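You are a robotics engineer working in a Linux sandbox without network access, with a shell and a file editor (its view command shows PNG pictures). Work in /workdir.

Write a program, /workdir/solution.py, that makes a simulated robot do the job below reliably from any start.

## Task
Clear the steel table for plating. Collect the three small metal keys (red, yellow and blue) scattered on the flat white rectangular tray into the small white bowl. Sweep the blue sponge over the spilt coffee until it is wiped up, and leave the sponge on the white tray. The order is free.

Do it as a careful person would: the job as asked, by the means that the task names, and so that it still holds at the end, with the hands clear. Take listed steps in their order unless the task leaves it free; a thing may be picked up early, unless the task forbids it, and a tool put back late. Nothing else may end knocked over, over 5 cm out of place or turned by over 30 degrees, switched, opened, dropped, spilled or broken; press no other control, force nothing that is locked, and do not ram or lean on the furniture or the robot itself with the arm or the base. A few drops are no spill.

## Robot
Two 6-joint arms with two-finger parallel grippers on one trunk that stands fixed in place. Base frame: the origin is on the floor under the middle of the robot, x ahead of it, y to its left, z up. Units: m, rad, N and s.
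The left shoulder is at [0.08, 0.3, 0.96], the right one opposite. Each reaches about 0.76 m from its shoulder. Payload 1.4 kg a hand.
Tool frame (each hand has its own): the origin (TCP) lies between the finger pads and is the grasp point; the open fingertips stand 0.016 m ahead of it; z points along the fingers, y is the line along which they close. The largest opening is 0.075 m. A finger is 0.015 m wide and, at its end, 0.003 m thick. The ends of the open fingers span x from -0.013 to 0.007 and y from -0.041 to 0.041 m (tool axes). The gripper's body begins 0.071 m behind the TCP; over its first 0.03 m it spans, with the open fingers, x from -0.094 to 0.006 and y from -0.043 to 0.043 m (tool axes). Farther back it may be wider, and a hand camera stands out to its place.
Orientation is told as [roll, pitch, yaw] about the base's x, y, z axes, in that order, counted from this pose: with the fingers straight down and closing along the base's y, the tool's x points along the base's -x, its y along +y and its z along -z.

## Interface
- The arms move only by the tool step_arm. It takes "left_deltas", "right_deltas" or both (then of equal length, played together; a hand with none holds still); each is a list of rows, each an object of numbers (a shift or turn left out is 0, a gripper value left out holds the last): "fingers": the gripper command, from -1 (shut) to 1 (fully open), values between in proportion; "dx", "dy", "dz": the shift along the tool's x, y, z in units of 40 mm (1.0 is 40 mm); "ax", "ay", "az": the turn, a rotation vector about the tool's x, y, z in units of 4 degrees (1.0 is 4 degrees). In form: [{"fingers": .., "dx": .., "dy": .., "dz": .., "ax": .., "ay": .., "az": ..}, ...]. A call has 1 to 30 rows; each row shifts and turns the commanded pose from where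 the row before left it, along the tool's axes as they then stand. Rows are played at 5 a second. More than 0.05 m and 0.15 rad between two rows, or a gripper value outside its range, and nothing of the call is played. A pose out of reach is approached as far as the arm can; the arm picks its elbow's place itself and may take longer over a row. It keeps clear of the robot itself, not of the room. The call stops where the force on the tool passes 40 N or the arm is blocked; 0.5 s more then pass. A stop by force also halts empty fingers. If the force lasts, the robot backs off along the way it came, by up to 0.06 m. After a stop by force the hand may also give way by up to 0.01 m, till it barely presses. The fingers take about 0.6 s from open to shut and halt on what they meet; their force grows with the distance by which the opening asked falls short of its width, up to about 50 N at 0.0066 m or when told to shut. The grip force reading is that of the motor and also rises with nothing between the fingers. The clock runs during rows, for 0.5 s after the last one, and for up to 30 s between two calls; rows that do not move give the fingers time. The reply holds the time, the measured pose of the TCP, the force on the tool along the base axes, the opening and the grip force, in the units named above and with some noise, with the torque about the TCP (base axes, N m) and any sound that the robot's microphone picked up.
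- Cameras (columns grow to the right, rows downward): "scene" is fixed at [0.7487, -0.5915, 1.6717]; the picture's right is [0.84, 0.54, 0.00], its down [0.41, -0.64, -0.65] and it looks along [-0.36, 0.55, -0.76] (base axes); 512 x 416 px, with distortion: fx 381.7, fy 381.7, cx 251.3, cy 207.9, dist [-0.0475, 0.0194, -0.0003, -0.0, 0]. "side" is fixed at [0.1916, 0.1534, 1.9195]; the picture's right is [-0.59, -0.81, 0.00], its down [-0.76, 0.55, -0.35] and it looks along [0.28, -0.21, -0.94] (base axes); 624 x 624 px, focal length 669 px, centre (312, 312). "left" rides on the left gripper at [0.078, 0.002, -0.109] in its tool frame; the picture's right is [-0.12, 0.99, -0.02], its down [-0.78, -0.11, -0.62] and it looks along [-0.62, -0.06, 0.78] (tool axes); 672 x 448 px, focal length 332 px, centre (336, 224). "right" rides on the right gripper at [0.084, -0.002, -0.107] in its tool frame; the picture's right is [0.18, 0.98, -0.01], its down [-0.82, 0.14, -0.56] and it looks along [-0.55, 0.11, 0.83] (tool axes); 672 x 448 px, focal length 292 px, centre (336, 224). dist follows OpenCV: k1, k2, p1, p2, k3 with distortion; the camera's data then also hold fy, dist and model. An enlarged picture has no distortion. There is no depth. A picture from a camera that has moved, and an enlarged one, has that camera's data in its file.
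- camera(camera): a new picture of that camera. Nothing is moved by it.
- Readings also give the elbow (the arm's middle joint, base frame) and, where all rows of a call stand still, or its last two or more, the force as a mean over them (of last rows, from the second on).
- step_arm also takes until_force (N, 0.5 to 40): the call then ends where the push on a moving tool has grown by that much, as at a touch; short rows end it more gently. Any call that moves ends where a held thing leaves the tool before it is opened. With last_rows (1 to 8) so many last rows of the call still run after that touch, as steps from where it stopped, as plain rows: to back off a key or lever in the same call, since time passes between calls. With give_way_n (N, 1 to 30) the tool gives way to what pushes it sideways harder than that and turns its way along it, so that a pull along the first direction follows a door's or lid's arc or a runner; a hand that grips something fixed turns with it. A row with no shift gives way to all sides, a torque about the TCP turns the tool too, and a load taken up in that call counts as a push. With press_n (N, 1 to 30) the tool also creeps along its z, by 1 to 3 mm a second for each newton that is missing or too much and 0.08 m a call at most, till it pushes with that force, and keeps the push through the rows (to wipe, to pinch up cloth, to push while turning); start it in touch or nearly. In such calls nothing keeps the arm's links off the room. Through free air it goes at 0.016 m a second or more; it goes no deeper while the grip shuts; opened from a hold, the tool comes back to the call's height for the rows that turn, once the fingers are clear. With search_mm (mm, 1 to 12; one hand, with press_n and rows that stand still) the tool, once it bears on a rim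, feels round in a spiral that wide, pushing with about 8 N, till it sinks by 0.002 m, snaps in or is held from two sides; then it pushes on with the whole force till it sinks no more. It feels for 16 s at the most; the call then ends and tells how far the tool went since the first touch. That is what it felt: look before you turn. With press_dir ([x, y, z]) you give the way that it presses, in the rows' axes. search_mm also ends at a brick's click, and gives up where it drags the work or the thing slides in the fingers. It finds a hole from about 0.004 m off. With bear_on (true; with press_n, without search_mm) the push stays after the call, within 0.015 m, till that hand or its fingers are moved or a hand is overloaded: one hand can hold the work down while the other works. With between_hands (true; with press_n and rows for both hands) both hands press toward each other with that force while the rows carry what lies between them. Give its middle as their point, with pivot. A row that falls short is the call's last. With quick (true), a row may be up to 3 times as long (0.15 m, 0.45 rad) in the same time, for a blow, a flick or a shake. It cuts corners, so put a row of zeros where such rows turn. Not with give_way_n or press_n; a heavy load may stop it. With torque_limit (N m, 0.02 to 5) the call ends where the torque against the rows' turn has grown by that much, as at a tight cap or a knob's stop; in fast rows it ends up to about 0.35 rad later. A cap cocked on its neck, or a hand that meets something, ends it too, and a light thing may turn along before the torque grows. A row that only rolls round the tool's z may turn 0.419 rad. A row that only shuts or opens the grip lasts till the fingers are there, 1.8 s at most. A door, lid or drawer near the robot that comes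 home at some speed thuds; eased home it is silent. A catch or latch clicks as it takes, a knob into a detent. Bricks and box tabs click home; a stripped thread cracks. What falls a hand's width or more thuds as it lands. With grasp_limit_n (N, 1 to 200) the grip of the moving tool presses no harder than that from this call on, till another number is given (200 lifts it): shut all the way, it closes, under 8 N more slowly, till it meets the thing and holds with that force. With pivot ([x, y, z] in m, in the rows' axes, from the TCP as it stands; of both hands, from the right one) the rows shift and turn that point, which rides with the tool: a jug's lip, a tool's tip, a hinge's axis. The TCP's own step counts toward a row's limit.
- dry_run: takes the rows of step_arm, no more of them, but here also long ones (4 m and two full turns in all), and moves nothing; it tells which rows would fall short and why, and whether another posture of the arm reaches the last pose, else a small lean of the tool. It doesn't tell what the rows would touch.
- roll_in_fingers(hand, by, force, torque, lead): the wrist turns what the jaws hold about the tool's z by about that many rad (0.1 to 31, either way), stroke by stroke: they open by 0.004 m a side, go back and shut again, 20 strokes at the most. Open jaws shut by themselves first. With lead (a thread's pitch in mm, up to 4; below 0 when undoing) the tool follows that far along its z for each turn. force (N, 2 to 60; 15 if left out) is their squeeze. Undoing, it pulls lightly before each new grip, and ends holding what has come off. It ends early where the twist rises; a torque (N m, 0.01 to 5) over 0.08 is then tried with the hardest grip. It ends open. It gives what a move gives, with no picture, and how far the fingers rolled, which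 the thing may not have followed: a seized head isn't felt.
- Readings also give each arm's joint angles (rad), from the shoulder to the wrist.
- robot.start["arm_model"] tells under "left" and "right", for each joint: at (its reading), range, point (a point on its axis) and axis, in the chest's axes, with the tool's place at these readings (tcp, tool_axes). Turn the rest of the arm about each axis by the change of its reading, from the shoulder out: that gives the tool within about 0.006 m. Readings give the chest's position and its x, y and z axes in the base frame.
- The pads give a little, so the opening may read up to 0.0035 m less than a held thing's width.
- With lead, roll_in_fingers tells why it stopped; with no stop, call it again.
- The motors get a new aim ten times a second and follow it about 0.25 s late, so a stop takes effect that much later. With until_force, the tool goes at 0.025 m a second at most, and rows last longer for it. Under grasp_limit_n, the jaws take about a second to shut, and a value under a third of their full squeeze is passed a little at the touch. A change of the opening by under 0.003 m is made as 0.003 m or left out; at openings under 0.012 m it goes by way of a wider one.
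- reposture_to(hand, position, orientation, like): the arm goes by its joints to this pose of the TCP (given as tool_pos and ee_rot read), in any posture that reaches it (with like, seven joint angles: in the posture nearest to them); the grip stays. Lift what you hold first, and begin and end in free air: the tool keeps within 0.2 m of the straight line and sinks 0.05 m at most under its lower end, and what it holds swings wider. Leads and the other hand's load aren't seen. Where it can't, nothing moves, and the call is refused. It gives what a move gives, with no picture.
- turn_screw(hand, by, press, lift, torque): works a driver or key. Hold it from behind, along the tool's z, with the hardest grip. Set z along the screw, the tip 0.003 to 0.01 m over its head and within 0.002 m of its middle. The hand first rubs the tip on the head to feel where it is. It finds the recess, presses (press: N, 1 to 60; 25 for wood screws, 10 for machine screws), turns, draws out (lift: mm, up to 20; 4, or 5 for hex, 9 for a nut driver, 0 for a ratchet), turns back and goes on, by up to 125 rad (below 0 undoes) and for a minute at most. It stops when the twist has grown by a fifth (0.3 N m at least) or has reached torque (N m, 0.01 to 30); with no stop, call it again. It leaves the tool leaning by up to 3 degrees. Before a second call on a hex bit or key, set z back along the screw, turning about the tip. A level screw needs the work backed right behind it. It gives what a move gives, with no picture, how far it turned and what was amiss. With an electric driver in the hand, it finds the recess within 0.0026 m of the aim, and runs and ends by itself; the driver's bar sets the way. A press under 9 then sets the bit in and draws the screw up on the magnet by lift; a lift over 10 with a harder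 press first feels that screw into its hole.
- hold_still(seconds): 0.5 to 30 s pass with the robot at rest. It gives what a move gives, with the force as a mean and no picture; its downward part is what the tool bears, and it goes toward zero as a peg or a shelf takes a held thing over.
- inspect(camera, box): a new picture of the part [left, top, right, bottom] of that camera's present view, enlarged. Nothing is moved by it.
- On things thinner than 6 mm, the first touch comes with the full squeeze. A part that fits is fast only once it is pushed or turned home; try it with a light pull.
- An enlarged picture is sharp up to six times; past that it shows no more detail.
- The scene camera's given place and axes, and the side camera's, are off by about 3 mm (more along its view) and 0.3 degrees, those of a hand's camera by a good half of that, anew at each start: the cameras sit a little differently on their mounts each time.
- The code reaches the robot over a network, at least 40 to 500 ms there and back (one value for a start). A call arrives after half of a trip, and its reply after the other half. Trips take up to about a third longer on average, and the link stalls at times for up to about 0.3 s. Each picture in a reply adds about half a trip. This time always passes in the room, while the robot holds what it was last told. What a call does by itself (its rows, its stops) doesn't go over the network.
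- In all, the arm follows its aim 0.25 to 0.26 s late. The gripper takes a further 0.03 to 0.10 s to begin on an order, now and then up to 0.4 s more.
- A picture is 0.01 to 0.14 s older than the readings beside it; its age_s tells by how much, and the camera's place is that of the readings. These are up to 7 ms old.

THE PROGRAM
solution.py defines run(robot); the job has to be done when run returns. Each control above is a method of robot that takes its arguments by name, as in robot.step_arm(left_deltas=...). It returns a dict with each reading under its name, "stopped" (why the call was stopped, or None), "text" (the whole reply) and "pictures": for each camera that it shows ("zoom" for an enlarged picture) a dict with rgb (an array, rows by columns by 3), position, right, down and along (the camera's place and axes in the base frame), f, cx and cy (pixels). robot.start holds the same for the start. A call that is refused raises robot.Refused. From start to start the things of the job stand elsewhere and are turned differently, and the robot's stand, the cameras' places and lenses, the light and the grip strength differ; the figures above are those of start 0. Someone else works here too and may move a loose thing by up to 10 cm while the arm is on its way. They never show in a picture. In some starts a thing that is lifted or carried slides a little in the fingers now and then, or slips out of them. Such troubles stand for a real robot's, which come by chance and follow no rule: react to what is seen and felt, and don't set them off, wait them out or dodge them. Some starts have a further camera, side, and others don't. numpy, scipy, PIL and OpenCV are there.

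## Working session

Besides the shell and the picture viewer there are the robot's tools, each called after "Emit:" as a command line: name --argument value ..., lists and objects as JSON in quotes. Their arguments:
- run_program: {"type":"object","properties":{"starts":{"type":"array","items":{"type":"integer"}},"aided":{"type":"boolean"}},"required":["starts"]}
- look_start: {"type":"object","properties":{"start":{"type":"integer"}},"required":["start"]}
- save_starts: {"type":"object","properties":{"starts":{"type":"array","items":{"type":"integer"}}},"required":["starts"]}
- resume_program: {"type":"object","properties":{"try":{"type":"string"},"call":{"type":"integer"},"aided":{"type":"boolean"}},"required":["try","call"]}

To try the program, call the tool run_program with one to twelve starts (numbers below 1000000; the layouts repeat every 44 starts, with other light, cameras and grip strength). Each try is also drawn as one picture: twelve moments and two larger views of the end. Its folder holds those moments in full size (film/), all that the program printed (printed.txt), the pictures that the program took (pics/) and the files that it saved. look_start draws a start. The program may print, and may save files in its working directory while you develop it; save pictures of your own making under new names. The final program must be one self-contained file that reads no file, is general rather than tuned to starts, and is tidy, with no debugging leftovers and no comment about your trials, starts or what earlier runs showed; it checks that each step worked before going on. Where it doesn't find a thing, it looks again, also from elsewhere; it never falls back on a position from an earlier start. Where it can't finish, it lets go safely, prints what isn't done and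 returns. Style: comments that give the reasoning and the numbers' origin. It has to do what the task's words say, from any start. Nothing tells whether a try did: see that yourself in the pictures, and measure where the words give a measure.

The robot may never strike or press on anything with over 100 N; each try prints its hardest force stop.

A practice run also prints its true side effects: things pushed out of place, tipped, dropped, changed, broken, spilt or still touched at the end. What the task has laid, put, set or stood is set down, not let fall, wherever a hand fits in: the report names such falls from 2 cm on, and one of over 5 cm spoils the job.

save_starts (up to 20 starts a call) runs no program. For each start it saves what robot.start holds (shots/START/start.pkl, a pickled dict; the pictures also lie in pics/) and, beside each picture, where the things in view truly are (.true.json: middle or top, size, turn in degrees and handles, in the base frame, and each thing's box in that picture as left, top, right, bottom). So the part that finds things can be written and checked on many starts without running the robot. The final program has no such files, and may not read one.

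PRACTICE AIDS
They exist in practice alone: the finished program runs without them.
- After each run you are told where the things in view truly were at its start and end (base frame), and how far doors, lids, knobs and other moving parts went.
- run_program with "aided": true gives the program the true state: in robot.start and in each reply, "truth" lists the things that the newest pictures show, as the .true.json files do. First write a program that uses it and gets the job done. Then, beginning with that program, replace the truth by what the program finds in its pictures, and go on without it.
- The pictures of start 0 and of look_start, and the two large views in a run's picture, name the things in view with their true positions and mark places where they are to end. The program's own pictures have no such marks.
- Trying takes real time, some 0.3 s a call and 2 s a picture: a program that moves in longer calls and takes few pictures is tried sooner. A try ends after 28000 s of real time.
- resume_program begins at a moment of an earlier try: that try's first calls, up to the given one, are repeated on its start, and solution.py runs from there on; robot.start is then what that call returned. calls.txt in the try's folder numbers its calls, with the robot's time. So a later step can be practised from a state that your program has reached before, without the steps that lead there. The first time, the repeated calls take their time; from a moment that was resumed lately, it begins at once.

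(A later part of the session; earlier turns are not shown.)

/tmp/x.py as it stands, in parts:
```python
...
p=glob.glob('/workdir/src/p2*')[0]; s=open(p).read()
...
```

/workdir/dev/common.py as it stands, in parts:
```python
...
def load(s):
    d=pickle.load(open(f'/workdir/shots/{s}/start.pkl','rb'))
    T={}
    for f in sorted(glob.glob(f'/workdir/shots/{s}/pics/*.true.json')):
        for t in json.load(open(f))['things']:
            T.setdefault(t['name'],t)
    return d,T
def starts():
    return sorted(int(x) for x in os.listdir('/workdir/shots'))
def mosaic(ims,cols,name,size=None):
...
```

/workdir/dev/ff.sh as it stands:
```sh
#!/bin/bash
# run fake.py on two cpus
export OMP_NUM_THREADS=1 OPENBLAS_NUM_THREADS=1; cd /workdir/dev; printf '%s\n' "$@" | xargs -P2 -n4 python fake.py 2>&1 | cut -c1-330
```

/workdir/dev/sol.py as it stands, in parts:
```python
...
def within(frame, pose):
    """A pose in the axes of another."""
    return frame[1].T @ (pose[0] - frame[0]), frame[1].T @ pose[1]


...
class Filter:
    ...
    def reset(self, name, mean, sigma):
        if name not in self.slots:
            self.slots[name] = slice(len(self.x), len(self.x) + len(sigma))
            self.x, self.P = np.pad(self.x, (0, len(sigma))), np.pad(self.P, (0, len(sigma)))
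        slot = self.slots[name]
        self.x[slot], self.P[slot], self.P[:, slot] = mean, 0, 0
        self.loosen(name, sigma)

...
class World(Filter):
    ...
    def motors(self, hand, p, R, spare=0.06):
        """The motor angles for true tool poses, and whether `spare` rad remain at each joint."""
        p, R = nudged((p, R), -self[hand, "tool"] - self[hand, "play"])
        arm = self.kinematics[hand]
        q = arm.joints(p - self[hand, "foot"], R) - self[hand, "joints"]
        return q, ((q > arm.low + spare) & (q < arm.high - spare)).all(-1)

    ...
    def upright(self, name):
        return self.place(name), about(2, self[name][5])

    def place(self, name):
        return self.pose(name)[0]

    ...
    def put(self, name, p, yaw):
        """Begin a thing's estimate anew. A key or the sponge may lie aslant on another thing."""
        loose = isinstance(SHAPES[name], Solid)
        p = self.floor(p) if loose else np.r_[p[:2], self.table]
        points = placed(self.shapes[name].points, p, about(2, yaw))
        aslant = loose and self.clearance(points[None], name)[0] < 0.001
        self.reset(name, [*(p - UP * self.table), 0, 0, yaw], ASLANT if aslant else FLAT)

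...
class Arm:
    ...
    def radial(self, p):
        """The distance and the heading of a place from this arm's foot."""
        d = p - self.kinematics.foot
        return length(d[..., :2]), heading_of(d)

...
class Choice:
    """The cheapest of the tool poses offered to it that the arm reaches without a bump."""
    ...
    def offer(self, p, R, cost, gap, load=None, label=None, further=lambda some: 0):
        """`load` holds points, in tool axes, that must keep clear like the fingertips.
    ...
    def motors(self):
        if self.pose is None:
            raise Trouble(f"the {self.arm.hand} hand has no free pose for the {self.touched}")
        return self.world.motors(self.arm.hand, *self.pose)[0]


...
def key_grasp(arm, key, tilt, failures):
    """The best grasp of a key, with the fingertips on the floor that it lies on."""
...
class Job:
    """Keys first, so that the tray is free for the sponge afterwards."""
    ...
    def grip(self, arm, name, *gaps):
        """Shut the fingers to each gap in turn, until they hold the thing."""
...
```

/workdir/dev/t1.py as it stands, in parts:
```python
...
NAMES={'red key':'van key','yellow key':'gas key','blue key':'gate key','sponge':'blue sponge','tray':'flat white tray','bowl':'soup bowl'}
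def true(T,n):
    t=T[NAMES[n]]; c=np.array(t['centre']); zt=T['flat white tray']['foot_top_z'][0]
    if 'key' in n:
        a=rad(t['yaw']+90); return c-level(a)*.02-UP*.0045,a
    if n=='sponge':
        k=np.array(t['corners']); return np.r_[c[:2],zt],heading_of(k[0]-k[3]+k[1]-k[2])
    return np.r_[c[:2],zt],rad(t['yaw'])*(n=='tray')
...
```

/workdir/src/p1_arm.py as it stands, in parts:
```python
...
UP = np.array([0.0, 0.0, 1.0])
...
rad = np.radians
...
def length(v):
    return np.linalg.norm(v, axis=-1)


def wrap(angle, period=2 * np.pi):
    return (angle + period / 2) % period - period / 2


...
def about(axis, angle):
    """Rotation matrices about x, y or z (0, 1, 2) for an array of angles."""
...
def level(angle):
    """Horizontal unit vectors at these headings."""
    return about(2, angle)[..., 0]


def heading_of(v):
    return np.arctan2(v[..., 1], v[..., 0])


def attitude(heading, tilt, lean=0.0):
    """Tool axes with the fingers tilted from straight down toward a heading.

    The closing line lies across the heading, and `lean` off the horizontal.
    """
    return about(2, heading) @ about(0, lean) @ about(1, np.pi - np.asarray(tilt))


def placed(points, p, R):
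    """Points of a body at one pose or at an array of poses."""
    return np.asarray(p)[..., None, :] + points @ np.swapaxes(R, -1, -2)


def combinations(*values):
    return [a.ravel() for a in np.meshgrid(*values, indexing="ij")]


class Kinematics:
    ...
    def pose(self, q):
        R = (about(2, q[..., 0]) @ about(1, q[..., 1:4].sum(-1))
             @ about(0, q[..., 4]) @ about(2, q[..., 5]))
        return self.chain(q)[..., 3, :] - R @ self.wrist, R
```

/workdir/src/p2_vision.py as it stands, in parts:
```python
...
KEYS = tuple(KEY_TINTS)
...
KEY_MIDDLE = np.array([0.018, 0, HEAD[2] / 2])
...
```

View /workdir/view/z.png

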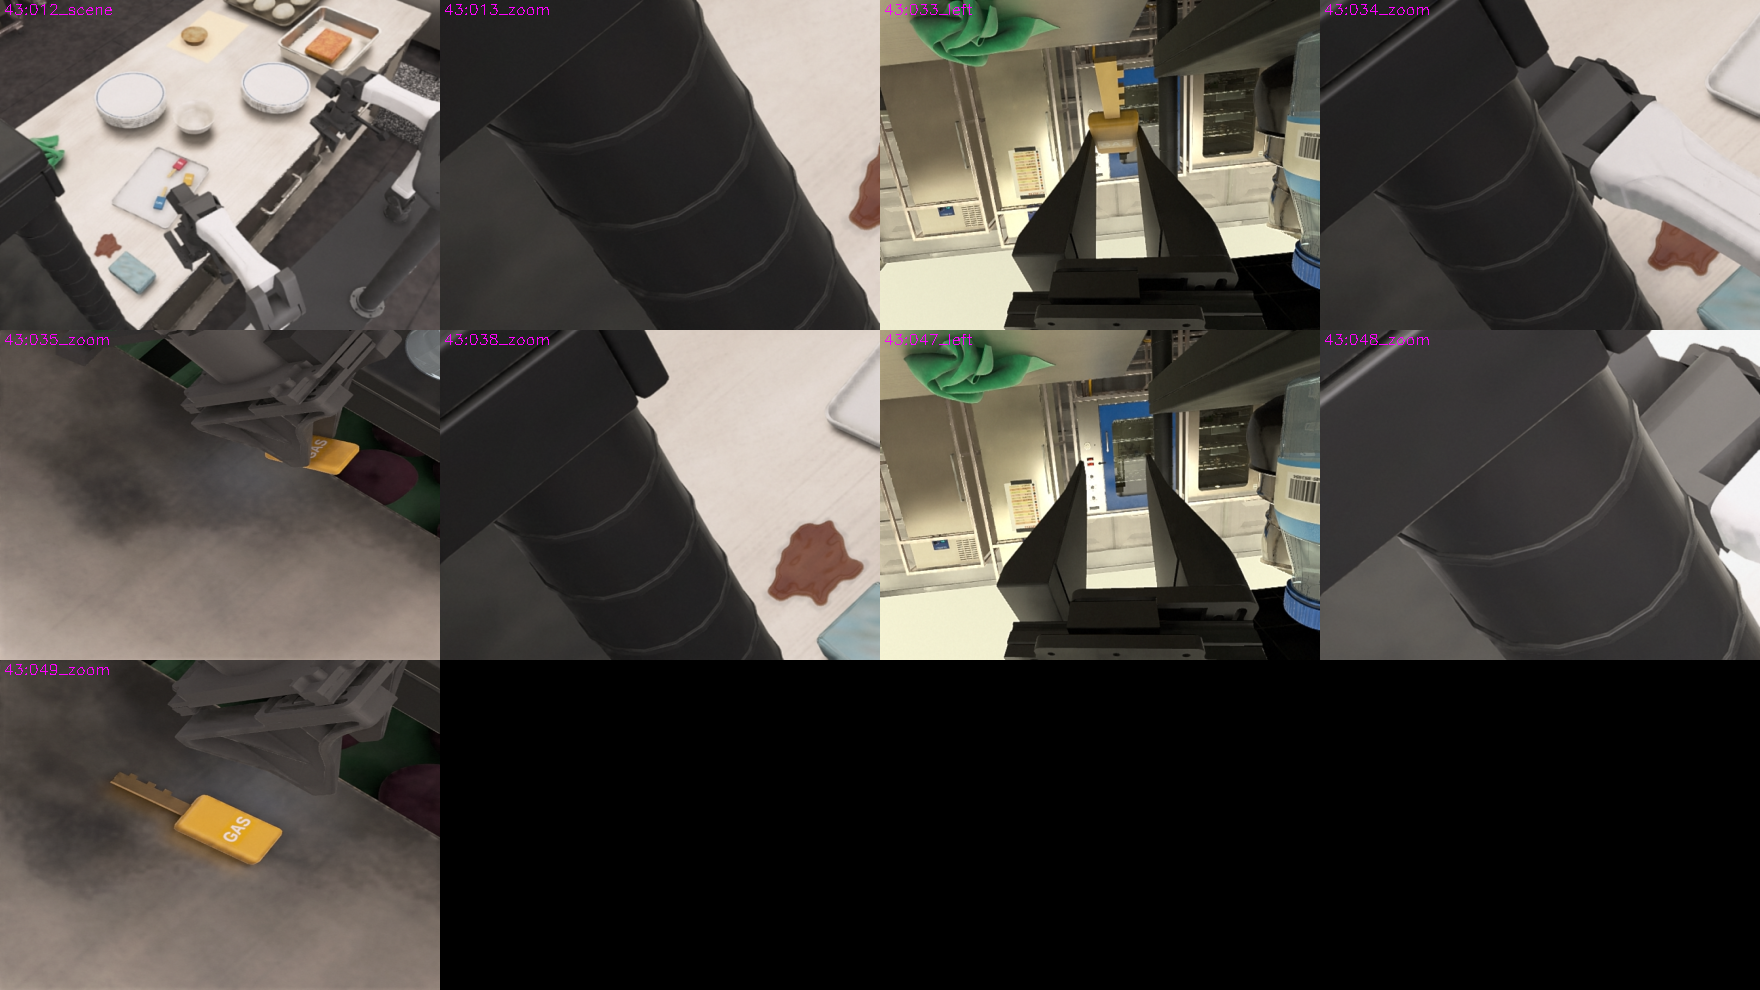

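Emit:
save_starts --starts '[43,87,131,175,32,33,34,35,36,37,38,39,40,41,42,201,202,203,204,205]'

```text
shots/43: start.pkl, pics/000_scene.true.json, pics/000_right.true.json, pics/000_left.true.json, pics/000_side.true.json
shots/87: start.pkl, pics/000_scene.true.json, pics/000_right.true.json, pics/000_left.true.json, pics/000_side.true.json
shots/131: start.pkl, pics/000_scene.true.json, pics/000_right.true.json, pics/000_left.true.json, pics/000_side.true.json
shots/175: start.pkl, pics/000_scene.true.json, pics/000_right.true.json, pics/000_left.true.json, pics/000_side.true.json
shots/32: start.pkl, pics/000_scene.true.json, pics/000_right.true.json, pics/000_left.true.json, pics/000_side.true.json
shots/33: start.pkl, pics/000_scene.true.json, pics/000_right.true.json, pics/000_left.true.json, pics/000_side.true.json
shots/34: start.pkl, pics/000_scene.true.json, pics/000_right.true.json, pics/000_left.true.json, pics/000_side.true.json
shots/35: start.pkl, pics/000_scene.true.json, pics/000_right.true.json, pics/000_left.true.json, pics/000_side.true.json
shots/36: start.pkl, pics/000_scene.true.json, pics/000_right.true.json, pics/000_left.true.json, pics/000_side.true.json
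shots/37: start.pkl, pics/000_scene.true.json, pics/000_right.true.json, pics/000_left.true.json, pics/000_side.true.json
shots/38: start.pkl, pics/000_scene.true.json, pics/000_right.true.json, pics/000_left.true.json, pics/000_side.true.json
shots/39: start.pkl, pics/000_scene.true.json, pics/000_right.true.json, pics/000_left.true.json, pics/000_side.true.json
shots/40: start.pkl, pics/000_scene.true.json, pics/000_right.true.json, pics/000_left.true.json, pics/000_side.true.json
shots/41: start.pkl, pics/000_scene.true.json, pics/000_right.true.json, pics/000_left.true.json, pics/000_side.true.json
shots/42: start.pkl, pics/000_scene.true.json, pics/000_right.true.json, pics/000_left.true.json, pics/000_side.true.json
shots/201: start.pkl, pics/000_scene.true.json, pics/000_right.true.json, pics/000_left.true.json, pics/000_side.true.json
shots/202: start.pkl, pics/000_scene.true.json, pics/000_right.true.json, pics/000_left.true.json, pics/000_side.true.json
shots/203: start.pkl, pics/000_scene.true.json, pics/000_right.true.json, pics/000_left.true.json, pics/000_side.true.json
shots/204: start.pkl, pics/000_scene.true.json, pics/000_right.true.json, pics/000_left.true.json, pics/000_side.true.json
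shots/205: start.pkl, pics/000_scene.true.json, pics/000_right.true.json, pics/000_left.true.json, pics/000_side.true.json
```

```bash
cd /workdir/dev; cat common.py; ls ../shots | wc -l; df -h /workdir | tail -1
```

```text
import pickle, json, glob, os, numpy as np, cv2
def load(s):
    d=pickle.load(open(f'/workdir/shots/{s}/start.pkl','rb'))
    T={}
    for f in sorted(glob.glob(f'/workdir/shots/{s}/pics/*.true.json')):
        for t in json.load(open(f))['things']:
            T.setdefault(t['name'],t)
    return d,T
def starts():
    return sorted(int(x) for x in os.listdir('/workdir/shots'))
def mosaic(ims,cols,name,size=None):
    if size: ims=[cv2.resize(i,size,interpolation=cv2.INTER_AREA if i.shape[1]>size[0] else cv2.INTER_CUBIC) for i in ims]
    h=max(i.shape[0] for i in ims); w=max(i.shape[1] for i in ims)
    rows=(len(ims)+cols-1)//cols
    M=np.zeros((rows*h,cols*w,3),np.uint8)
    for k,i in enumerate(ims):
        M[k//cols*h:k//cols*h+i.shape[0],k%cols*w:k%cols*w+i.shape[1]]=i
    cv2.imwrite(f'/workdir/view/{name}.png',M[:,:,::-1])
51
/dev/vda        252G  6.1G   76G   8% /
```

```bash
cd /workdir/dev; python -c "
from t1 import *
ims=[]
for s in (43,87,131,175,25,201,26,202):
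    st,T=load(s); print(s,np.array(st['pictures']['scene']['position'])*100, true(T,'bowl')[0]*1e3); ims.append(st['pictures']['scene']['rgb'])
mosaic(ims,4,'z',(400,320))
print([s for s in starts() if 'side' not in load(s)[0]['pictures']])
"
```

```text
43 [ -5.0  56.1 208.6] [ 736.0 -116.0  885.0]
87 [ 91.1 -53.3 191.3] [ 416.0 -712.0  870.0]
131 [ 30.8 -69.4 159.3] [ 797.0 -209.0  878.0]
175 [  9.3 -55.2 161.2] [ 797.0 -209.0  883.0]
25 [ 39.5  98.4 167.7] [622.0 193.0 878.0]
201 [121.9  14.9 151.1] [ 527.0 -299.0  889.0]
26 [ 13.0  41.8 173.9] [ 775.0 -274.0  879.0]
202 [126.1 -29.1 161.1] [ 775.0 -274.0  883.0]
[]
```

View /workdir/view/z.png

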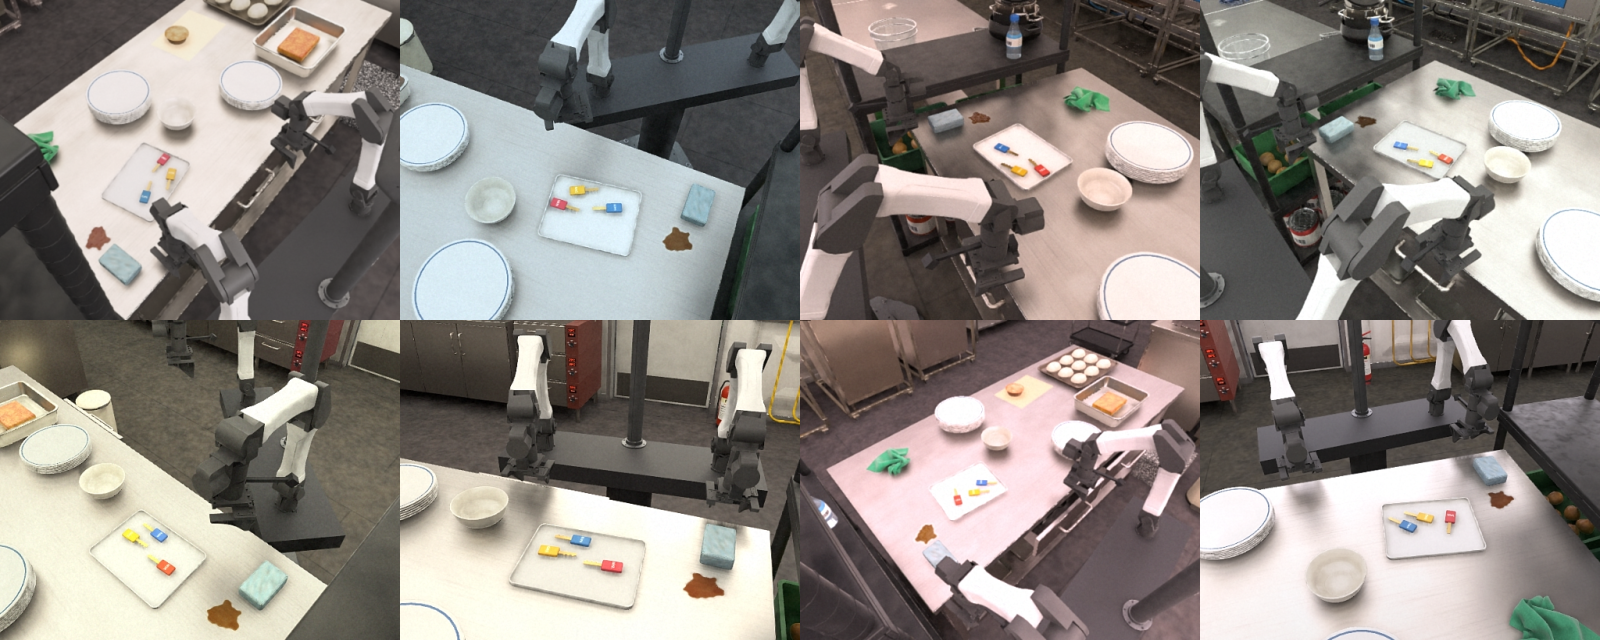

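Emit:
save_starts --starts '[220,221,222,223,224,225,226,227,228,229,230,231,232,233,234,235,236,237,238,239]'

```text
shots/220: start.pkl, pics/000_scene.true.json, pics/000_right.true.json, pics/000_left.true.json, pics/000_side.true.json
shots/221: start.pkl, pics/000_scene.true.json, pics/000_right.true.json, pics/000_left.true.json, pics/000_side.true.json
shots/222: start.pkl, pics/000_scene.true.json, pics/000_right.true.json, pics/000_left.true.json, pics/000_side.true.json
shots/223: start.pkl, pics/000_scene.true.json, pics/000_right.true.json, pics/000_left.true.json, pics/000_side.true.json
shots/224: start.pkl, pics/000_scene.true.json, pics/000_right.true.json, pics/000_left.true.json, pics/000_side.true.json
shots/225: start.pkl, pics/000_scene.true.json, pics/000_right.true.json, pics/000_left.true.json, pics/000_side.true.json
shots/226: start.pkl, pics/000_scene.true.json, pics/000_right.true.json, pics/000_left.true.json, pics/000_side.true.json
shots/227: start.pkl, pics/000_scene.true.json, pics/000_right.true.json, pics/000_left.true.json, pics/000_side.true.json
shots/228: start.pkl, pics/000_scene.true.json, pics/000_right.true.json, pics/000_left.true.json, pics/000_side.true.json
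shots/229: start.pkl, pics/000_scene.true.json, pics/000_right.true.json, pics/000_left.true.json, pics/000_side.true.json
shots/230: start.pkl, pics/000_scene.true.json, pics/000_right.true.json, pics/000_left.true.json, pics/000_side.true.json
shots/231: start.pkl, pics/000_scene.true.json, pics/000_right.true.json, pics/000_left.true.json, pics/000_side.true.json
shots/232: start.pkl, pics/000_scene.true.json, pics/000_right.true.json, pics/000_left.true.json, pics/000_side.true.json
shots/233: start.pkl, pics/000_scene.true.json, pics/000_right.true.json, pics/000_left.true.json, pics/000_side.true.json
shots/234: start.pkl, pics/000_scene.true.json, pics/000_right.true.json, pics/000_left.true.json, pics/000_side.true.json
shots/235: start.pkl, pics/000_scene.true.json, pics/000_right.true.json, pics/000_left.true.json, pics/000_side.true.json
shots/236: start.pkl, pics/000_scene.true.json, pics/000_right.true.json, pics/000_left.true.json, pics/000_side.true.json
shots/237: start.pkl, pics/000_scene.true.json, pics/000_right.true.json, pics/000_left.true.json, pics/000_side.true.json
shots/238: start.pkl, pics/000_scene.true.json, pics/000_right.true.json, pics/000_left.true.json, pics/000_side.true.json
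shots/239: start.pkl, pics/000_scene.true.json, pics/000_right.true.json, pics/000_left.true.json, pics/000_side.true.json
```

Emit:
save_starts --starts '[241,242,243,244,245,246,247,248,249,250,251,252,253,254,255,256,257,258,259,260]'

```text
shots/241: start.pkl, pics/000_scene.true.json, pics/000_right.true.json, pics/000_left.true.json, pics/000_side.true.json
shots/242: start.pkl, pics/000_scene.true.json, pics/000_right.true.json, pics/000_left.true.json, pics/000_side.true.json
shots/243: start.pkl, pics/000_scene.true.json, pics/000_right.true.json, pics/000_left.true.json, pics/000_side.true.json
shots/244: start.pkl, pics/000_scene.true.json, pics/000_right.true.json, pics/000_left.true.json, pics/000_side.true.json
shots/245: start.pkl, pics/000_scene.true.json, pics/000_right.true.json, pics/000_left.true.json, pics/000_side.true.json
shots/246: start.pkl, pics/000_scene.true.json, pics/000_right.true.json, pics/000_left.true.json, pics/000_side.true.json
shots/247: start.pkl, pics/000_scene.true.json, pics/000_right.true.json, pics/000_left.true.json, pics/000_side.true.json
shots/248: start.pkl, pics/000_scene.true.json, pics/000_right.true.json, pics/000_left.true.json, pics/000_side.true.json
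shots/249: start.pkl, pics/000_scene.true.json, pics/000_right.true.json, pics/000_left.true.json, pics/000_side.true.json
shots/250: start.pkl, pics/000_scene.true.json, pics/000_right.true.json, pics/000_left.true.json, pics/000_side.true.json
shots/251: start.pkl, pics/000_scene.true.json, pics/000_right.true.json, pics/000_left.true.json, pics/000_side.true.json
shots/252: start.pkl, pics/000_scene.true.json, pics/000_right.true.json, pics/000_left.true.json, pics/000_side.true.json
shots/253: start.pkl, pics/000_scene.true.json, pics/000_right.true.json, pics/000_left.true.json, pics/000_side.true.json
shots/254: start.pkl, pics/000_scene.true.json, pics/000_right.true.json, pics/000_left.true.json, pics/000_side.true.json
shots/255: start.pkl, pics/000_scene.true.json, pics/000_right.true.json, pics/000_left.true.json, pics/000_side.true.json
shots/256: start.pkl, pics/000_scene.true.json, pics/000_right.true.json, pics/000_left.true.json, pics/000_side.true.json
shots/257: start.pkl, pics/000_scene.true.json, pics/000_right.true.json, pics/000_left.true.json, pics/000_side.true.json
shots/258: start.pkl, pics/000_scene.true.json, pics/000_right.true.json, pics/000_left.true.json, pics/000_side.true.json
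shots/259: start.pkl, pics/000_scene.true.json, pics/000_right.true.json, pics/000_left.true.json, pics/000_side.true.json
shots/260: start.pkl, pics/000_scene.true.json, pics/000_right.true.json, pics/000_left.true.json, pics/000_side.true.json
```

Emit:
save_starts --starts '[261,262,263,264,265,266,267,268,269,270,271,272,273,274,275,276,277,278,279,280]'

```text
shots/261: start.pkl, pics/000_scene.true.json, pics/000_right.true.json, pics/000_left.true.json, pics/000_side.true.json
shots/262: start.pkl, pics/000_scene.true.json, pics/000_right.true.json, pics/000_left.true.json, pics/000_side.true.json
shots/263: start.pkl, pics/000_scene.true.json, pics/000_right.true.json, pics/000_left.true.json, pics/000_side.true.json
shots/264: start.pkl, pics/000_scene.true.json, pics/000_right.true.json, pics/000_left.true.json, pics/000_side.true.json
shots/265: start.pkl, pics/000_scene.true.json, pics/000_right.true.json, pics/000_left.true.json, pics/000_side.true.json
shots/266: start.pkl, pics/000_scene.true.json, pics/000_right.true.json, pics/000_left.true.json, pics/000_side.true.json
shots/267: start.pkl, pics/000_scene.true.json, pics/000_right.true.json, pics/000_left.true.json, pics/000_side.true.json
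shots/268: start.pkl, pics/000_scene.true.json, pics/000_right.true.json, pics/000_left.true.json, pics/000_side.true.json
shots/269: start.pkl, pics/000_scene.true.json, pics/000_right.true.json, pics/000_left.true.json, pics/000_side.true.json
shots/270: start.pkl, pics/000_scene.true.json, pics/000_right.true.json, pics/000_left.true.json, pics/000_side.true.json
shots/271: start.pkl, pics/000_scene.true.json, pics/000_right.true.json, pics/000_left.true.json, pics/000_side.true.json
shots/272: start.pkl, pics/000_scene.true.json, pics/000_right.true.json, pics/000_left.true.json, pics/000_side.true.json
shots/273: start.pkl, pics/000_scene.true.json, pics/000_right.true.json, pics/000_left.true.json, pics/000_side.true.json
shots/274: start.pkl, pics/000_scene.true.json, pics/000_right.true.json, pics/000_left.true.json, pics/000_side.true.json
shots/275: start.pkl, pics/000_scene.true.json, pics/000_right.true.json, pics/000_left.true.json, pics/000_side.true.json
shots/276: start.pkl, pics/000_scene.true.json, pics/000_right.true.json, pics/000_left.true.json, pics/000_side.true.json
shots/277: start.pkl, pics/000_scene.true.json, pics/000_right.true.json, pics/000_left.true.json, pics/000_side.true.json
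shots/278: start.pkl, pics/000_scene.true.json, pics/000_right.true.json, pics/000_left.true.json, pics/000_side.true.json
shots/279: start.pkl, pics/000_scene.true.json, pics/000_right.true.json, pics/000_left.true.json, pics/000_side.true.json
shots/280: start.pkl, pics/000_scene.true.json, pics/000_right.true.json, pics/000_left.true.json, pics/000_side.true.json
```

Emit:
save_starts --starts '[281,282,283,285,286,287,288,289,290,291,292,293,294,295,296,297,298,299,300,301]'

```text
shots/281: start.pkl, pics/000_scene.true.json, pics/000_right.true.json, pics/000_left.true.json, pics/000_side.true.json
shots/282: start.pkl, pics/000_scene.true.json, pics/000_right.true.json, pics/000_left.true.json, pics/000_side.true.json
shots/283: start.pkl, pics/000_scene.true.json, pics/000_right.true.json, pics/000_left.true.json, pics/000_side.true.json
shots/285: start.pkl, pics/000_scene.true.json, pics/000_right.true.json, pics/000_left.true.json, pics/000_side.true.json
shots/286: start.pkl, pics/000_scene.true.json, pics/000_right.true.json, pics/000_left.true.json, pics/000_side.true.json
shots/287: start.pkl, pics/000_scene.true.json, pics/000_right.true.json, pics/000_left.true.json, pics/000_side.true.json
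shots/288: start.pkl, pics/000_scene.true.json, pics/000_right.true.json, pics/000_left.true.json, pics/000_side.true.json
shots/289: start.pkl, pics/000_scene.true.json, pics/000_right.true.json, pics/000_left.true.json, pics/000_side.true.json
shots/290: start.pkl, pics/000_scene.true.json, pics/000_right.true.json, pics/000_left.true.json, pics/000_side.true.json
shots/291: start.pkl, pics/000_scene.true.json, pics/000_right.true.json, pics/000_left.true.json, pics/000_side.true.json
shots/292: start.pkl, pics/000_scene.true.json, pics/000_right.true.json, pics/000_left.true.json, pics/000_side.true.json
shots/293: start.pkl, pics/000_scene.true.json, pics/000_right.true.json, pics/000_left.true.json, pics/000_side.true.json
shots/294: start.pkl, pics/000_scene.true.json, pics/000_right.true.json, pics/000_left.true.json, pics/000_side.true.json
shots/295: start.pkl, pics/000_scene.true.json, pics/000_right.true.json, pics/000_left.true.json, pics/000_side.true.json
shots/296: start.pkl, pics/000_scene.true.json, pics/000_right.true.json, pics/000_left.true.json, pics/000_side.true.json
shots/297: start.pkl, pics/000_scene.true.json, pics/000_right.true.json, pics/000_left.true.json, pics/000_side.true.json
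shots/298: start.pkl, pics/000_scene.true.json, pics/000_right.true.json, pics/000_left.true.json, pics/000_side.true.json
shots/299: start.pkl, pics/000_scene.true.json, pics/000_right.true.json, pics/000_left.true.json, pics/000_side.true.json
shots/300: start.pkl, pics/000_scene.true.json, pics/000_right.true.json, pics/000_left.true.json, pics/000_side.true.json
shots/301: start.pkl, pics/000_scene.true.json, pics/000_right.true.json, pics/000_left.true.json, pics/000_side.true.json
```

Emit:
save_starts --starts '[302,303,304,305,306,307,308,309,310,311,312,313,314,315,316,317,318,319,320,321]'

```text
shots/302: start.pkl, pics/000_scene.true.json, pics/000_right.true.json, pics/000_left.true.json, pics/000_side.true.json
shots/303: start.pkl, pics/000_scene.true.json, pics/000_right.true.json, pics/000_left.true.json, pics/000_side.true.json
shots/304: start.pkl, pics/000_scene.true.json, pics/000_right.true.json, pics/000_left.true.json, pics/000_side.true.json
shots/305: start.pkl, pics/000_scene.true.json, pics/000_right.true.json, pics/000_left.true.json, pics/000_side.true.json
shots/306: start.pkl, pics/000_scene.true.json, pics/000_right.true.json, pics/000_left.true.json, pics/000_side.true.json
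shots/307: start.pkl, pics/000_scene.true.json, pics/000_right.true.json, pics/000_left.true.json, pics/000_side.true.json
shots/308: start.pkl, pics/000_scene.true.json, pics/000_right.true.json, pics/000_left.true.json, pics/000_side.true.json
shots/309: start.pkl, pics/000_scene.true.json, pics/000_right.true.json, pics/000_left.true.json, pics/000_side.true.json
shots/310: start.pkl, pics/000_scene.true.json, pics/000_right.true.json, pics/000_left.true.json, pics/000_side.true.json
shots/311: start.pkl, pics/000_scene.true.json, pics/000_right.true.json, pics/000_left.true.json, pics/000_side.true.json
shots/312: start.pkl, pics/000_scene.true.json, pics/000_right.true.json, pics/000_left.true.json, pics/000_side.true.json
shots/313: start.pkl, pics/000_scene.true.json, pics/000_right.true.json, pics/000_left.true.json, pics/000_side.true.json
shots/314: start.pkl, pics/000_scene.true.json, pics/000_right.true.json, pics/000_left.true.json, pics/000_side.true.json
shots/315: start.pkl, pics/000_scene.true.json, pics/000_right.true.json, pics/000_left.true.json, pics/000_side.true.json
shots/316: start.pkl, pics/000_scene.true.json, pics/000_right.true.json, pics/000_left.true.json, pics/000_side.true.json
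shots/317: start.pkl, pics/000_scene.true.json, pics/000_right.true.json, pics/000_left.true.json, pics/000_side.true.json
shots/318: start.pkl, pics/000_scene.true.json, pics/000_right.true.json, pics/000_left.true.json, pics/000_side.true.json
shots/319: start.pkl, pics/000_scene.true.json, pics/000_right.true.json, pics/000_left.true.json, pics/000_side.true.json
shots/320: start.pkl, pics/000_scene.true.json, pics/000_right.true.json, pics/000_left.true.json, pics/000_side.true.json
shots/321: start.pkl, pics/000_scene.true.json, pics/000_right.true.json, pics/000_left.true.json, pics/000_side.true.json
```

Emit:
save_starts --starts '[322,323,324,325,326,327,329,330,331,332,333,334,335,336,337,338,339,340,341,342]'

```text
shots/322: start.pkl, pics/000_scene.true.json, pics/000_right.true.json, pics/000_left.true.json, pics/000_side.true.json
shots/323: start.pkl, pics/000_scene.true.json, pics/000_right.true.json, pics/000_left.true.json, pics/000_side.true.json
shots/324: start.pkl, pics/000_scene.true.json, pics/000_right.true.json, pics/000_left.true.json, pics/000_side.true.json
shots/325: start.pkl, pics/000_scene.true.json, pics/000_right.true.json, pics/000_left.true.json, pics/000_side.true.json
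shots/326: start.pkl, pics/000_scene.true.json, pics/000_right.true.json, pics/000_left.true.json, pics/000_side.true.json
shots/327: start.pkl, pics/000_scene.true.json, pics/000_right.true.json, pics/000_left.true.json, pics/000_side.true.json
shots/329: start.pkl, pics/000_scene.true.json, pics/000_right.true.json, pics/000_left.true.json, pics/000_side.true.json
shots/330: start.pkl, pics/000_scene.true.json, pics/000_right.true.json, pics/000_left.true.json, pics/000_side.true.json
shots/331: start.pkl, pics/000_scene.true.json, pics/000_right.true.json, pics/000_left.true.json, pics/000_side.true.json
shots/332: start.pkl, pics/000_scene.true.json, pics/000_right.true.json, pics/000_left.true.json, pics/000_side.true.json
shots/333: start.pkl, pics/000_scene.true.json, pics/000_right.true.json, pics/000_left.true.json, pics/000_side.true.json
shots/334: start.pkl, pics/000_scene.true.json, pics/000_right.true.json, pics/000_left.true.json, pics/000_side.true.json
shots/335: start.pkl, pics/000_scene.true.json, pics/000_right.true.json, pics/000_left.true.json, pics/000_side.true.json
shots/336: start.pkl, pics/000_scene.true.json, pics/000_right.true.json, pics/000_left.true.json, pics/000_side.true.json
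shots/337: start.pkl, pics/000_scene.true.json, pics/000_right.true.json, pics/000_left.true.json, pics/000_side.true.json
shots/338: start.pkl, pics/000_scene.true.json, pics/000_right.true.json, pics/000_left.true.json, pics/000_side.true.json
shots/339: start.pkl, pics/000_scene.true.json, pics/000_right.true.json, pics/000_left.true.json, pics/000_side.true.json
shots/340: start.pkl, pics/000_scene.true.json, pics/000_right.true.json, pics/000_left.true.json, pics/000_side.true.json
shots/341: start.pkl, pics/000_scene.true.json, pics/000_right.true.json, pics/000_left.true.json, pics/000_side.true.json
shots/342: start.pkl, pics/000_scene.true.json, pics/000_right.true.json, pics/000_left.true.json, pics/000_side.true.json
```

Emit:
save_starts --starts '[343,344,345,346,347,348,349,350,351,352,353,354,355,356,357,358,359,360,361,362]'

```text
shots/343: start.pkl, pics/000_scene.true.json, pics/000_right.true.json, pics/000_left.true.json, pics/000_side.true.json
shots/344: start.pkl, pics/000_scene.true.json, pics/000_right.true.json, pics/000_left.true.json, pics/000_side.true.json
shots/345: start.pkl, pics/000_scene.true.json, pics/000_right.true.json, pics/000_left.true.json, pics/000_side.true.json
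shots/346: start.pkl, pics/000_scene.true.json, pics/000_right.true.json, pics/000_left.true.json, pics/000_side.true.json
shots/347: start.pkl, pics/000_scene.true.json, pics/000_right.true.json, pics/000_left.true.json, pics/000_side.true.json
shots/348: start.pkl, pics/000_scene.true.json, pics/000_right.true.json, pics/000_left.true.json, pics/000_side.true.json
shots/349: start.pkl, pics/000_scene.true.json, pics/000_right.true.json, pics/000_left.true.json, pics/000_side.true.json
shots/350: start.pkl, pics/000_scene.true.json, pics/000_right.true.json, pics/000_left.true.json, pics/000_side.true.json
shots/351: start.pkl, pics/000_scene.true.json, pics/000_right.true.json, pics/000_left.true.json, pics/000_side.true.json
shots/352: start.pkl, pics/000_scene.true.json, pics/000_right.true.json, pics/000_left.true.json, pics/000_side.true.json
shots/353: start.pkl, pics/000_scene.true.json, pics/000_right.true.json, pics/000_left.true.json, pics/000_side.true.json
shots/354: start.pkl, pics/000_scene.true.json, pics/000_right.true.json, pics/000_left.true.json, pics/000_side.true.json
shots/355: start.pkl, pics/000_scene.true.json, pics/000_right.true.json, pics/000_left.true.json, pics/000_side.true.json
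shots/356: start.pkl, pics/000_scene.true.json, pics/000_right.true.json, pics/000_left.true.json, pics/000_side.true.json
shots/357: start.pkl, pics/000_scene.true.json, pics/000_right.true.json, pics/000_left.true.json, pics/000_side.true.json
shots/358: start.pkl, pics/000_scene.true.json, pics/000_right.true.json, pics/000_left.true.json, pics/000_side.true.json
shots/359: start.pkl, pics/000_scene.true.json, pics/000_right.true.json, pics/000_left.true.json, pics/000_side.true.json
shots/360: start.pkl, pics/000_scene.true.json, pics/000_right.true.json, pics/000_left.true.json, pics/000_side.true.json
shots/361: start.pkl, pics/000_scene.true.json, pics/000_right.true.json, pics/000_left.true.json, pics/000_side.true.json
shots/362: start.pkl, pics/000_scene.true.json, pics/000_right.true.json, pics/000_left.true.json, pics/000_side.true.json
```

```bash
cd /workdir/dev; cat > st.py <<'EOF'
from t1 import *
D={}
for s in starts():
    try:
        st,T=load(s); P={n:true(T,n) for n in NAMES}
    except Exception as e: print(s,'ERR',e); continue
    D.setdefault((s%44,tuple(np.round(P['bowl'][0][:2],2))),[]).append((s,P,'side' in st['pictures']))
print(len(starts()),len(D),'noside',[s for v in D.values() for s,_,x in v if not x])
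print('stands per layout',[sum(k[0]==l for k in D) for l in range(44)])
r=lambda p:[length(p[:2]-[.08,y]) for y in (.3,-.3)]
U=[]
for k,v in sorted(D.items()):
    s,P,_=v[0]; U.append(s)
    b=min(r(P['bowl'][0])); ks=max(min(r(P[n][0])) for n in KEYS); sp=min(r(P['sponge'][0])); yaw=np.degrees(P['tray'][1])
    if b>.64 or ks>.64 or sp>.55 or abs(yaw)>25: print([x[0] for x in v],'bowl %.3f key %.3f sponge %.2f yaw %.0f'%(b,ks,sp,yaw),P['tray'][0][:2]*100,P['sponge'][0][:2]*100,P['bowl'][0][:2]*100)
pickle.dump(U,open('/tmp/U.pkl','wb')); print([s for s in U if s>31])
EOF
python st.py
```

```text
191 54 noside []
stands per layout [1, 1, 2, 1, 1, 1, 2, 1, 1, 1, 1, 1, 1, 1, 1, 1, 1, 3, 1, 1, 0, 2, 1, 1, 2, 2, 2, 1, 2, 1, 1, 1, 1, 1, 1, 1, 1, 1, 1, 1, 1, 1, 1, 3]
[1, 221, 265, 309, 353] bowl 0.660 key 0.622 sponge 0.47 yaw -5 [64.5 -5.0] [54.5 21.7] [ 73.9 -33.6]
[226, 270, 314, 358] bowl 0.650 key 0.661 sponge 0.41 yaw 14 [68.9  1.8] [49.3 30.4] [ 72.3 -20.5]
[281] bowl 0.491 key 0.609 sponge 0.56 yaw -4 [61.2 -3.7] [64.3 32.4] [ 56.9 -26.0]
[25, 245, 289, 333] bowl 0.552 key 0.462 sponge 0.31 yaw 44 [48.7 45.6] [20.3 58.2] [62.2 19.3]
[246] bowl 0.646 key 0.596 sponge 0.40 yaw -13 [63.1  0.8] [48.1 28.0] [ 72.5 -27.0]
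[26, 202, 290, 334] bowl 0.695 key 0.642 sponge 0.45 yaw -13 [68.1  0.4] [53.1 27.5] [ 77.5 -27.4]
[27, 203, 247, 291, 335] bowl 0.607 key 0.647 sponge 0.40 yaw 19 [64.7 11.5] [47.2 36.2] [ 67.9 -20.0]
[37, 257, 301, 345] bowl 0.637 key 0.662 sponge 0.41 yaw 20 [65.9  6.1] [48.5 31.4] [ 71.4 -23.8]
[41, 261, 305, 349] bowl 0.490 key 0.654 sponge 0.37 yaw 22 [63.8  8.4] [44.9 34.1] [ 56.5 -23.0]
[87] bowl 0.532 key 0.441 sponge 0.51 yaw -28 [ 50.8 -44.7] [ 56.3 -14.6] [ 41.6 -71.2]
[43] bowl 0.681 key 0.613 sponge 0.37 yaw 17 [61.4 13.6] [43.9 38.8] [ 73.6 -11.6]
[131, 175, 263, 307, 351] bowl 0.723 key 0.666 sponge 0.42 yaw 17 [67.5  4.3] [50.1 29.5] [ 79.7 -20.9]
[354, 226, 237, 281, 241, 244, 201, 246, 248, 32, 33, 34, 35, 36, 37, 38, 39, 40, 41, 42, 87, 43, 131]
```

```bash
cd /workdir/dev; cat > /tmp/b2.py <<'EOF'
from t1 import *
class F:
    class Refused(Exception): pass
st,T=load(0); F.start=st; J=Job(F); w=J.world; w.reset('table',.875,[.001]); arm=J.arms['right']
print(np.degrees(arm.kinematics.low),np.degrees(arm.kinematics.high),arm.kinematics.links*1e3,arm.kinematics.wrist*1e3,arm.kinematics.foot*1e3)
r=np.arange(.5,.85,.002)
for roll in (0,45,90):
    print(roll,[(t,int(1e3*r[w.motors('right',np.stack([.08+r,0*r-.3,0*r+.925],1),attitude(0,rad(t))@about(2,rad(roll)),.06 if roll<90 else 0)[1]].max(initial=0))) for t in (50,60,65,70,75,80,85,90)])
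def rel(arm,key,grip,gap):
    bowl = arm.world.place("bowl"); out = arm.radial(bowl)[1]
    heading, tilt, lean, short, height = combinations(rad([-20,0,20]), rad(np.arange(55,91,2.5)), rad(np.arange(-90, 91, 15)), np.arange(0, 0.045, 0.004), np.arange(.04,.081,.005))
    hands = attitude(out + heading, tilt)@about(2,lean)
    middle = grip[0] + grip[1] @ KEY_MIDDLE
    places = bowl + UP * height[:, None] - level(out) * short[:, None] - hands @ middle
    load = placed(KEY_MIDDLE + 0.9 * (arm.world.shapes[key].points - KEY_MIDDLE), *grip)
    c=Choice(arm, key).offer(places, hands, height*2000+short*200, gap, load)
    if not c.pose: return '--'
    i=(length(places-c.pose[0])+np.abs(hands-c.pose[1]).sum((1,2))).argmin(); return 'h%.0f s%.0f t%.0f roll%.0f hd%.0f'%(height[i]*1e3,short[i]*1e3,*np.degrees([tilt[i],lean[i],heading[i]]))
for r in (.66,.68,.70,.723,.74,.76,.78,.8):
    w.put('bowl',np.array([.08+r,-.3,0]),0); w.standing={'bowl'}; o=[]
    for yaw in (.45,.45+np.pi):
      w.put('red key',np.array([.5,-.1,0]),yaw)
      g=key_grasp(arm,'red key',rad(45),[]); grip=within(g.pose,w.upright('red key'))
      o.append(rel(arm,'red key',grip,.04))
    print(r,o)
EOF
PYTHONPATH=.:$PYTHONPATH python /tmp/b2.py; ./ff.sh 354 226 237 281 241 244 201 246 248 87 43 131
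```

```text
[-147.4  -87.4   11.5  -73.7  -87.4 -117.4] [172.4 117.4 160.7 101.2  87.4 117.4] [264.0 252.2  74.0] [ -43.9    0.0 -166.2] [  59.9 -299.9  959.9]
0 [(50, 644), (60, 682), (65, 698), (70, 714), (75, 726), (80, 738), (85, 746), (90, 750)]
45 [(50, 654), (60, 690), (65, 706), (70, 720), (75, 730), (80, 740), (85, 746), (90, 750)]
90 [(50, 680), (60, 712), (65, 724), (70, 734), (75, 742), (80, 748), (85, 750), (90, 750)]
0.66 ['--', 'h40 s4 t55 roll0 hd0']
0.68 ['--', 'h40 s4 t60 roll0 hd0']
0.7 ['--', '--']
0.723 ['--', '--']
0.74 ['--', '--']
0.76 ['--', '--']
0.78 ['h75 s28 t70 roll-90 hd0', 'h75 s44 t75 roll-60 hd20']
0.8 ['h80 s40 t75 roll-90 hd0', 'h80 s44 t85 roll-60 hd20']
241 Ry g10 c2.7 t40 >B 0,44,s10| Rr g7 c4.2 t45 >B 0,40,s0| Rb g12 c4.3 t45 >B 8,42,s16| Ls g c0.6 t40 >T 23| 176s+10
244 Rb g9 c2.3 t33 >B 0,38,s8| Rr g9 c3.4 t43 >B 0,40,s2| Ry g3 c6.2 t38 >B 0,42,s3| Ls g c5.7 t45 >T 24| 189s+8
201 Rb g3 c2.6 t35 >B 0,28,s5| Ry g9 c2.5 t33 >B 8,35,s13| Lr g8 c2.3 t43 >T 32| Rr g4 c1.3 t35 >B 0,42,s5| Ls g c0.6 t40 >T 26| 209s+10
246 Rb g0 c0.6 t38 >B 0,38,s17| Ry g1 c0.9 t40 >B 8,35,s10| Lr g0 c0.6 t38 >T 25| Rr g0 c0.9 t40 >B 0,42,s5| Ls g c0.6 t40 >T 22| 214s+10
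354 Rb g3 c2.1 t30 >B 8,28,s15| Rr g10 c2.4 t10 >B 0,35,s16| Ry g9 c2.5 t33 >B 0,42,s7| Ls g c1.2 t43 >T 26| 196s+8
226 Rr g19 c4.7 t40 >B 8,44,s18| Lb g4 c1.1 t43 >T 13| Rb g6 c3.4 t45 >B 8,45,s0| Ry RAKE 50 c6.7| Ry g9 c3.3 t43 >B 8,42,s17| Ls g c2.0 t45 >T 24| 234s+22
237 Rb g0 c0.6 t18 >B 0,28,s3| Rr g0 c0.6 t20 >B 0,35,s5| Ry g9 c2.4 t30 >B 0,42,s5| Ls g c3.2 t45 >T 33| 190s+9
281 Rb g5 c1.3 t28 >B 0,28,s3| Rr g1 c2.9 t40 >B 0,35,s15| Ly g6 c1.7 t43 >T 32| Ry g4 c1.2 t33 >B 0,42,s2| Ls g c4.6 t48 >T 33| 212s+9
248 Rb g4 c1.3 t28 >B 0,28,s3| Rr g0 c1.0 t15 >B 0,35,s5| Ry g5 c2.2 t38 >B 0,42,s8| Ls g c0.4 t30 >T 35| 186s+22
87 Ry g0 c0.8 t18 >B 8,28,s13| Rr g0 c1.0 t15 >B 0,35,s5| Rb g0 c1.0 t15 >B 0,42,s15| Rs g c1.1 t43 >T 37| 189s+2
43 Ry g13 c4.2 t43 >B 16,50,s16| Lb RAKE 10 c1.0| Lb g0 c0.8 t35 >T 23| Rb g9 c3.5 t43 >B 8,45,s21| Lr g6 c2.8 t45 >T 23| Rr g9 c2.8 t40 >B 8,52,s23| Ls g c0.4 t28 >T 25| 266s+51
131 Ry g10 c3.2 t43 >B 24,55,s24| Lb RAKE 20 c2.4| Lb RAKE 10 c2.0| Lb g0 c0.7 t35 >T 21| Lb RAKE 40 c4.0| Rr RAKE 60 c8.1| Rr RAKE 10 c5.9| Rr RAKE 10 c6.1| Lb g0 c0.6 t38 >T 15| Lb g0 c0.8 t40 >T 15| Lb g0 c0.8 t40 >T 15| Lb g0 c0.8 t40 >T 15| Lb g0 c0.8 t40 >T 15| Lb g0 c0.8 t40 >T 15| Ls g c0.8 t45 >T 11| Lb g0 c0.8 t40 >T 1
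```

```bash
cd /workdir/dev; cat > /tmp/b2.py <<'EOF'
from t1 import *
class F:
    class Refused(Exception): pass
st,T=load(0); F.start=st; J=Job(F); w=J.world; w.reset('table',.875,[.001]); arm=J.arms['right']
def rel(arm,key,grip,gap):
  bowl = arm.world.place("bowl"); out = arm.radial(bowl)[1]
  for h in np.arange(.035,.081,.005):
   for ln in (0,30,45,60,75,90,105):
    heading, tilt, lean, short = combinations(rad([-20,0,20]), rad(np.arange(50,86,2.5)), rad([-ln,ln]), np.arange(0, 0.041, 0.004))
    hands = attitude(out + heading, tilt)@about(2,lean)
    middle = grip[0] + grip[1] @ KEY_MIDDLE
    places = bowl + UP * h - level(out) * short[:, None] - hands @ middle
    load = placed(KEY_MIDDLE + 0.9 * (arm.world.shapes[key].points - KEY_MIDDLE), *grip)
    c=Choice(arm, key).offer(places, hands, short*200, gap, load)
    if not c.pose: continue
    i=(length(places-c.pose[0])+np.abs(hands-c.pose[1]).sum((1,2))).argmin(); return 'h%.0f s%.0f t%.0f roll%.0f hd%.0f'%(h*1e3,short[i]*1e3,*np.degrees([tilt[i],lean[i],heading[i]]))
for r in map(float,sys.argv[1:]):
    w.put('bowl',np.array([.08+r,-.3,0]),0); w.standing={'bowl'}; o=[]
    for yaw in (.45,.45+np.pi):
      w.put('red key',np.array([.5,-.1,0]),yaw)
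      g=key_grasp(arm,'red key',rad(45),[]); grip=within(g.pose,w.upright('red key'))
      o.append(rel(arm,'red key',grip,.04))
    print(r,o)
EOF
export OMP_NUM_THREADS=1 PYTHONPATH=.:$PYTHONPATH; python /tmp/b2.py .66 .7 .74 .78 & python /tmp/b2.py .68 .723 .76 .8; wait; python -c "
from t1 import *
for s in (131,226):
  st,T=load(s)
  for n in NAMES: p,a=true(T,n); print(s,n,p*1e3,round(np.degrees(wrap(a))),[(round(1e3*length(p[:2]-[.06,y])),round(np.degrees(heading_of(p[:2]-[.06,y])))) for y in (.3,-.3)])
"
```

```text
0.68 ['h50 s0 t53 roll0 hd0', 'h40 s4 t60 roll0 hd0']
0.723 ['h60 s16 t60 roll0 hd0', 'h60 s24 t68 roll-30 hd20']
0.76 ['h70 s20 t65 roll-90 hd0', 'h70 s28 t75 roll-45 hd20']
0.8 ['h75 s40 t72 roll-105 hd0', None]
0.66 ['h45 s0 t50 roll0 hd0', 'h35 s0 t58 roll0 hd0']
0.7 ['h55 s0 t58 roll0 hd0', 'h50 s8 t65 roll0 hd0']
0.74 ['h65 s24 t63 roll0 hd0', 'h65 s24 t72 roll-30 hd20']
0.78 ['h75 s28 t70 roll-90 hd0', 'h75 s36 t82 roll-45 hd20']
131 red key [698.2 -52.6 882.5] 102 [(729, -29), (684, 21)]
131 yellow key [634.5 -29.4 882.5] 125 [(662, -30), (635, 25)]
131 blue key [628.4  91.0 882.5] -58 [(606, -20), (690, 35)]
131 sponge [501.0 295.0 878.0] 7 [(441, -1), (741, 53)]
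131 tray [675.0  43.0 878.0] 17 [(667, -23), (704, 29)]
131 bowl [ 797.0 -209.0  878.0] 0 [(896, -35), (743, 7)]
226 red key [651.5 -60.1 889.5] 115 [(692, -31), (638, 22)]
226 yellow key [699.4 -68.9 889.5] 97 [(738, -30), (680, 20)]
226 blue key [643.9  66.1 889.5] -45 [(629, -22), (689, 32)]
226 sponge [493.0 304.0 885.0] 3 [(433, 1), (743, 54)]
226 tray [689.0  18.0 885.0] 14 [(689, -24), (705, 27)]
226 bowl [ 723.0 -205.0  885.0] 0 [(833, -37), (670, 8)]
```

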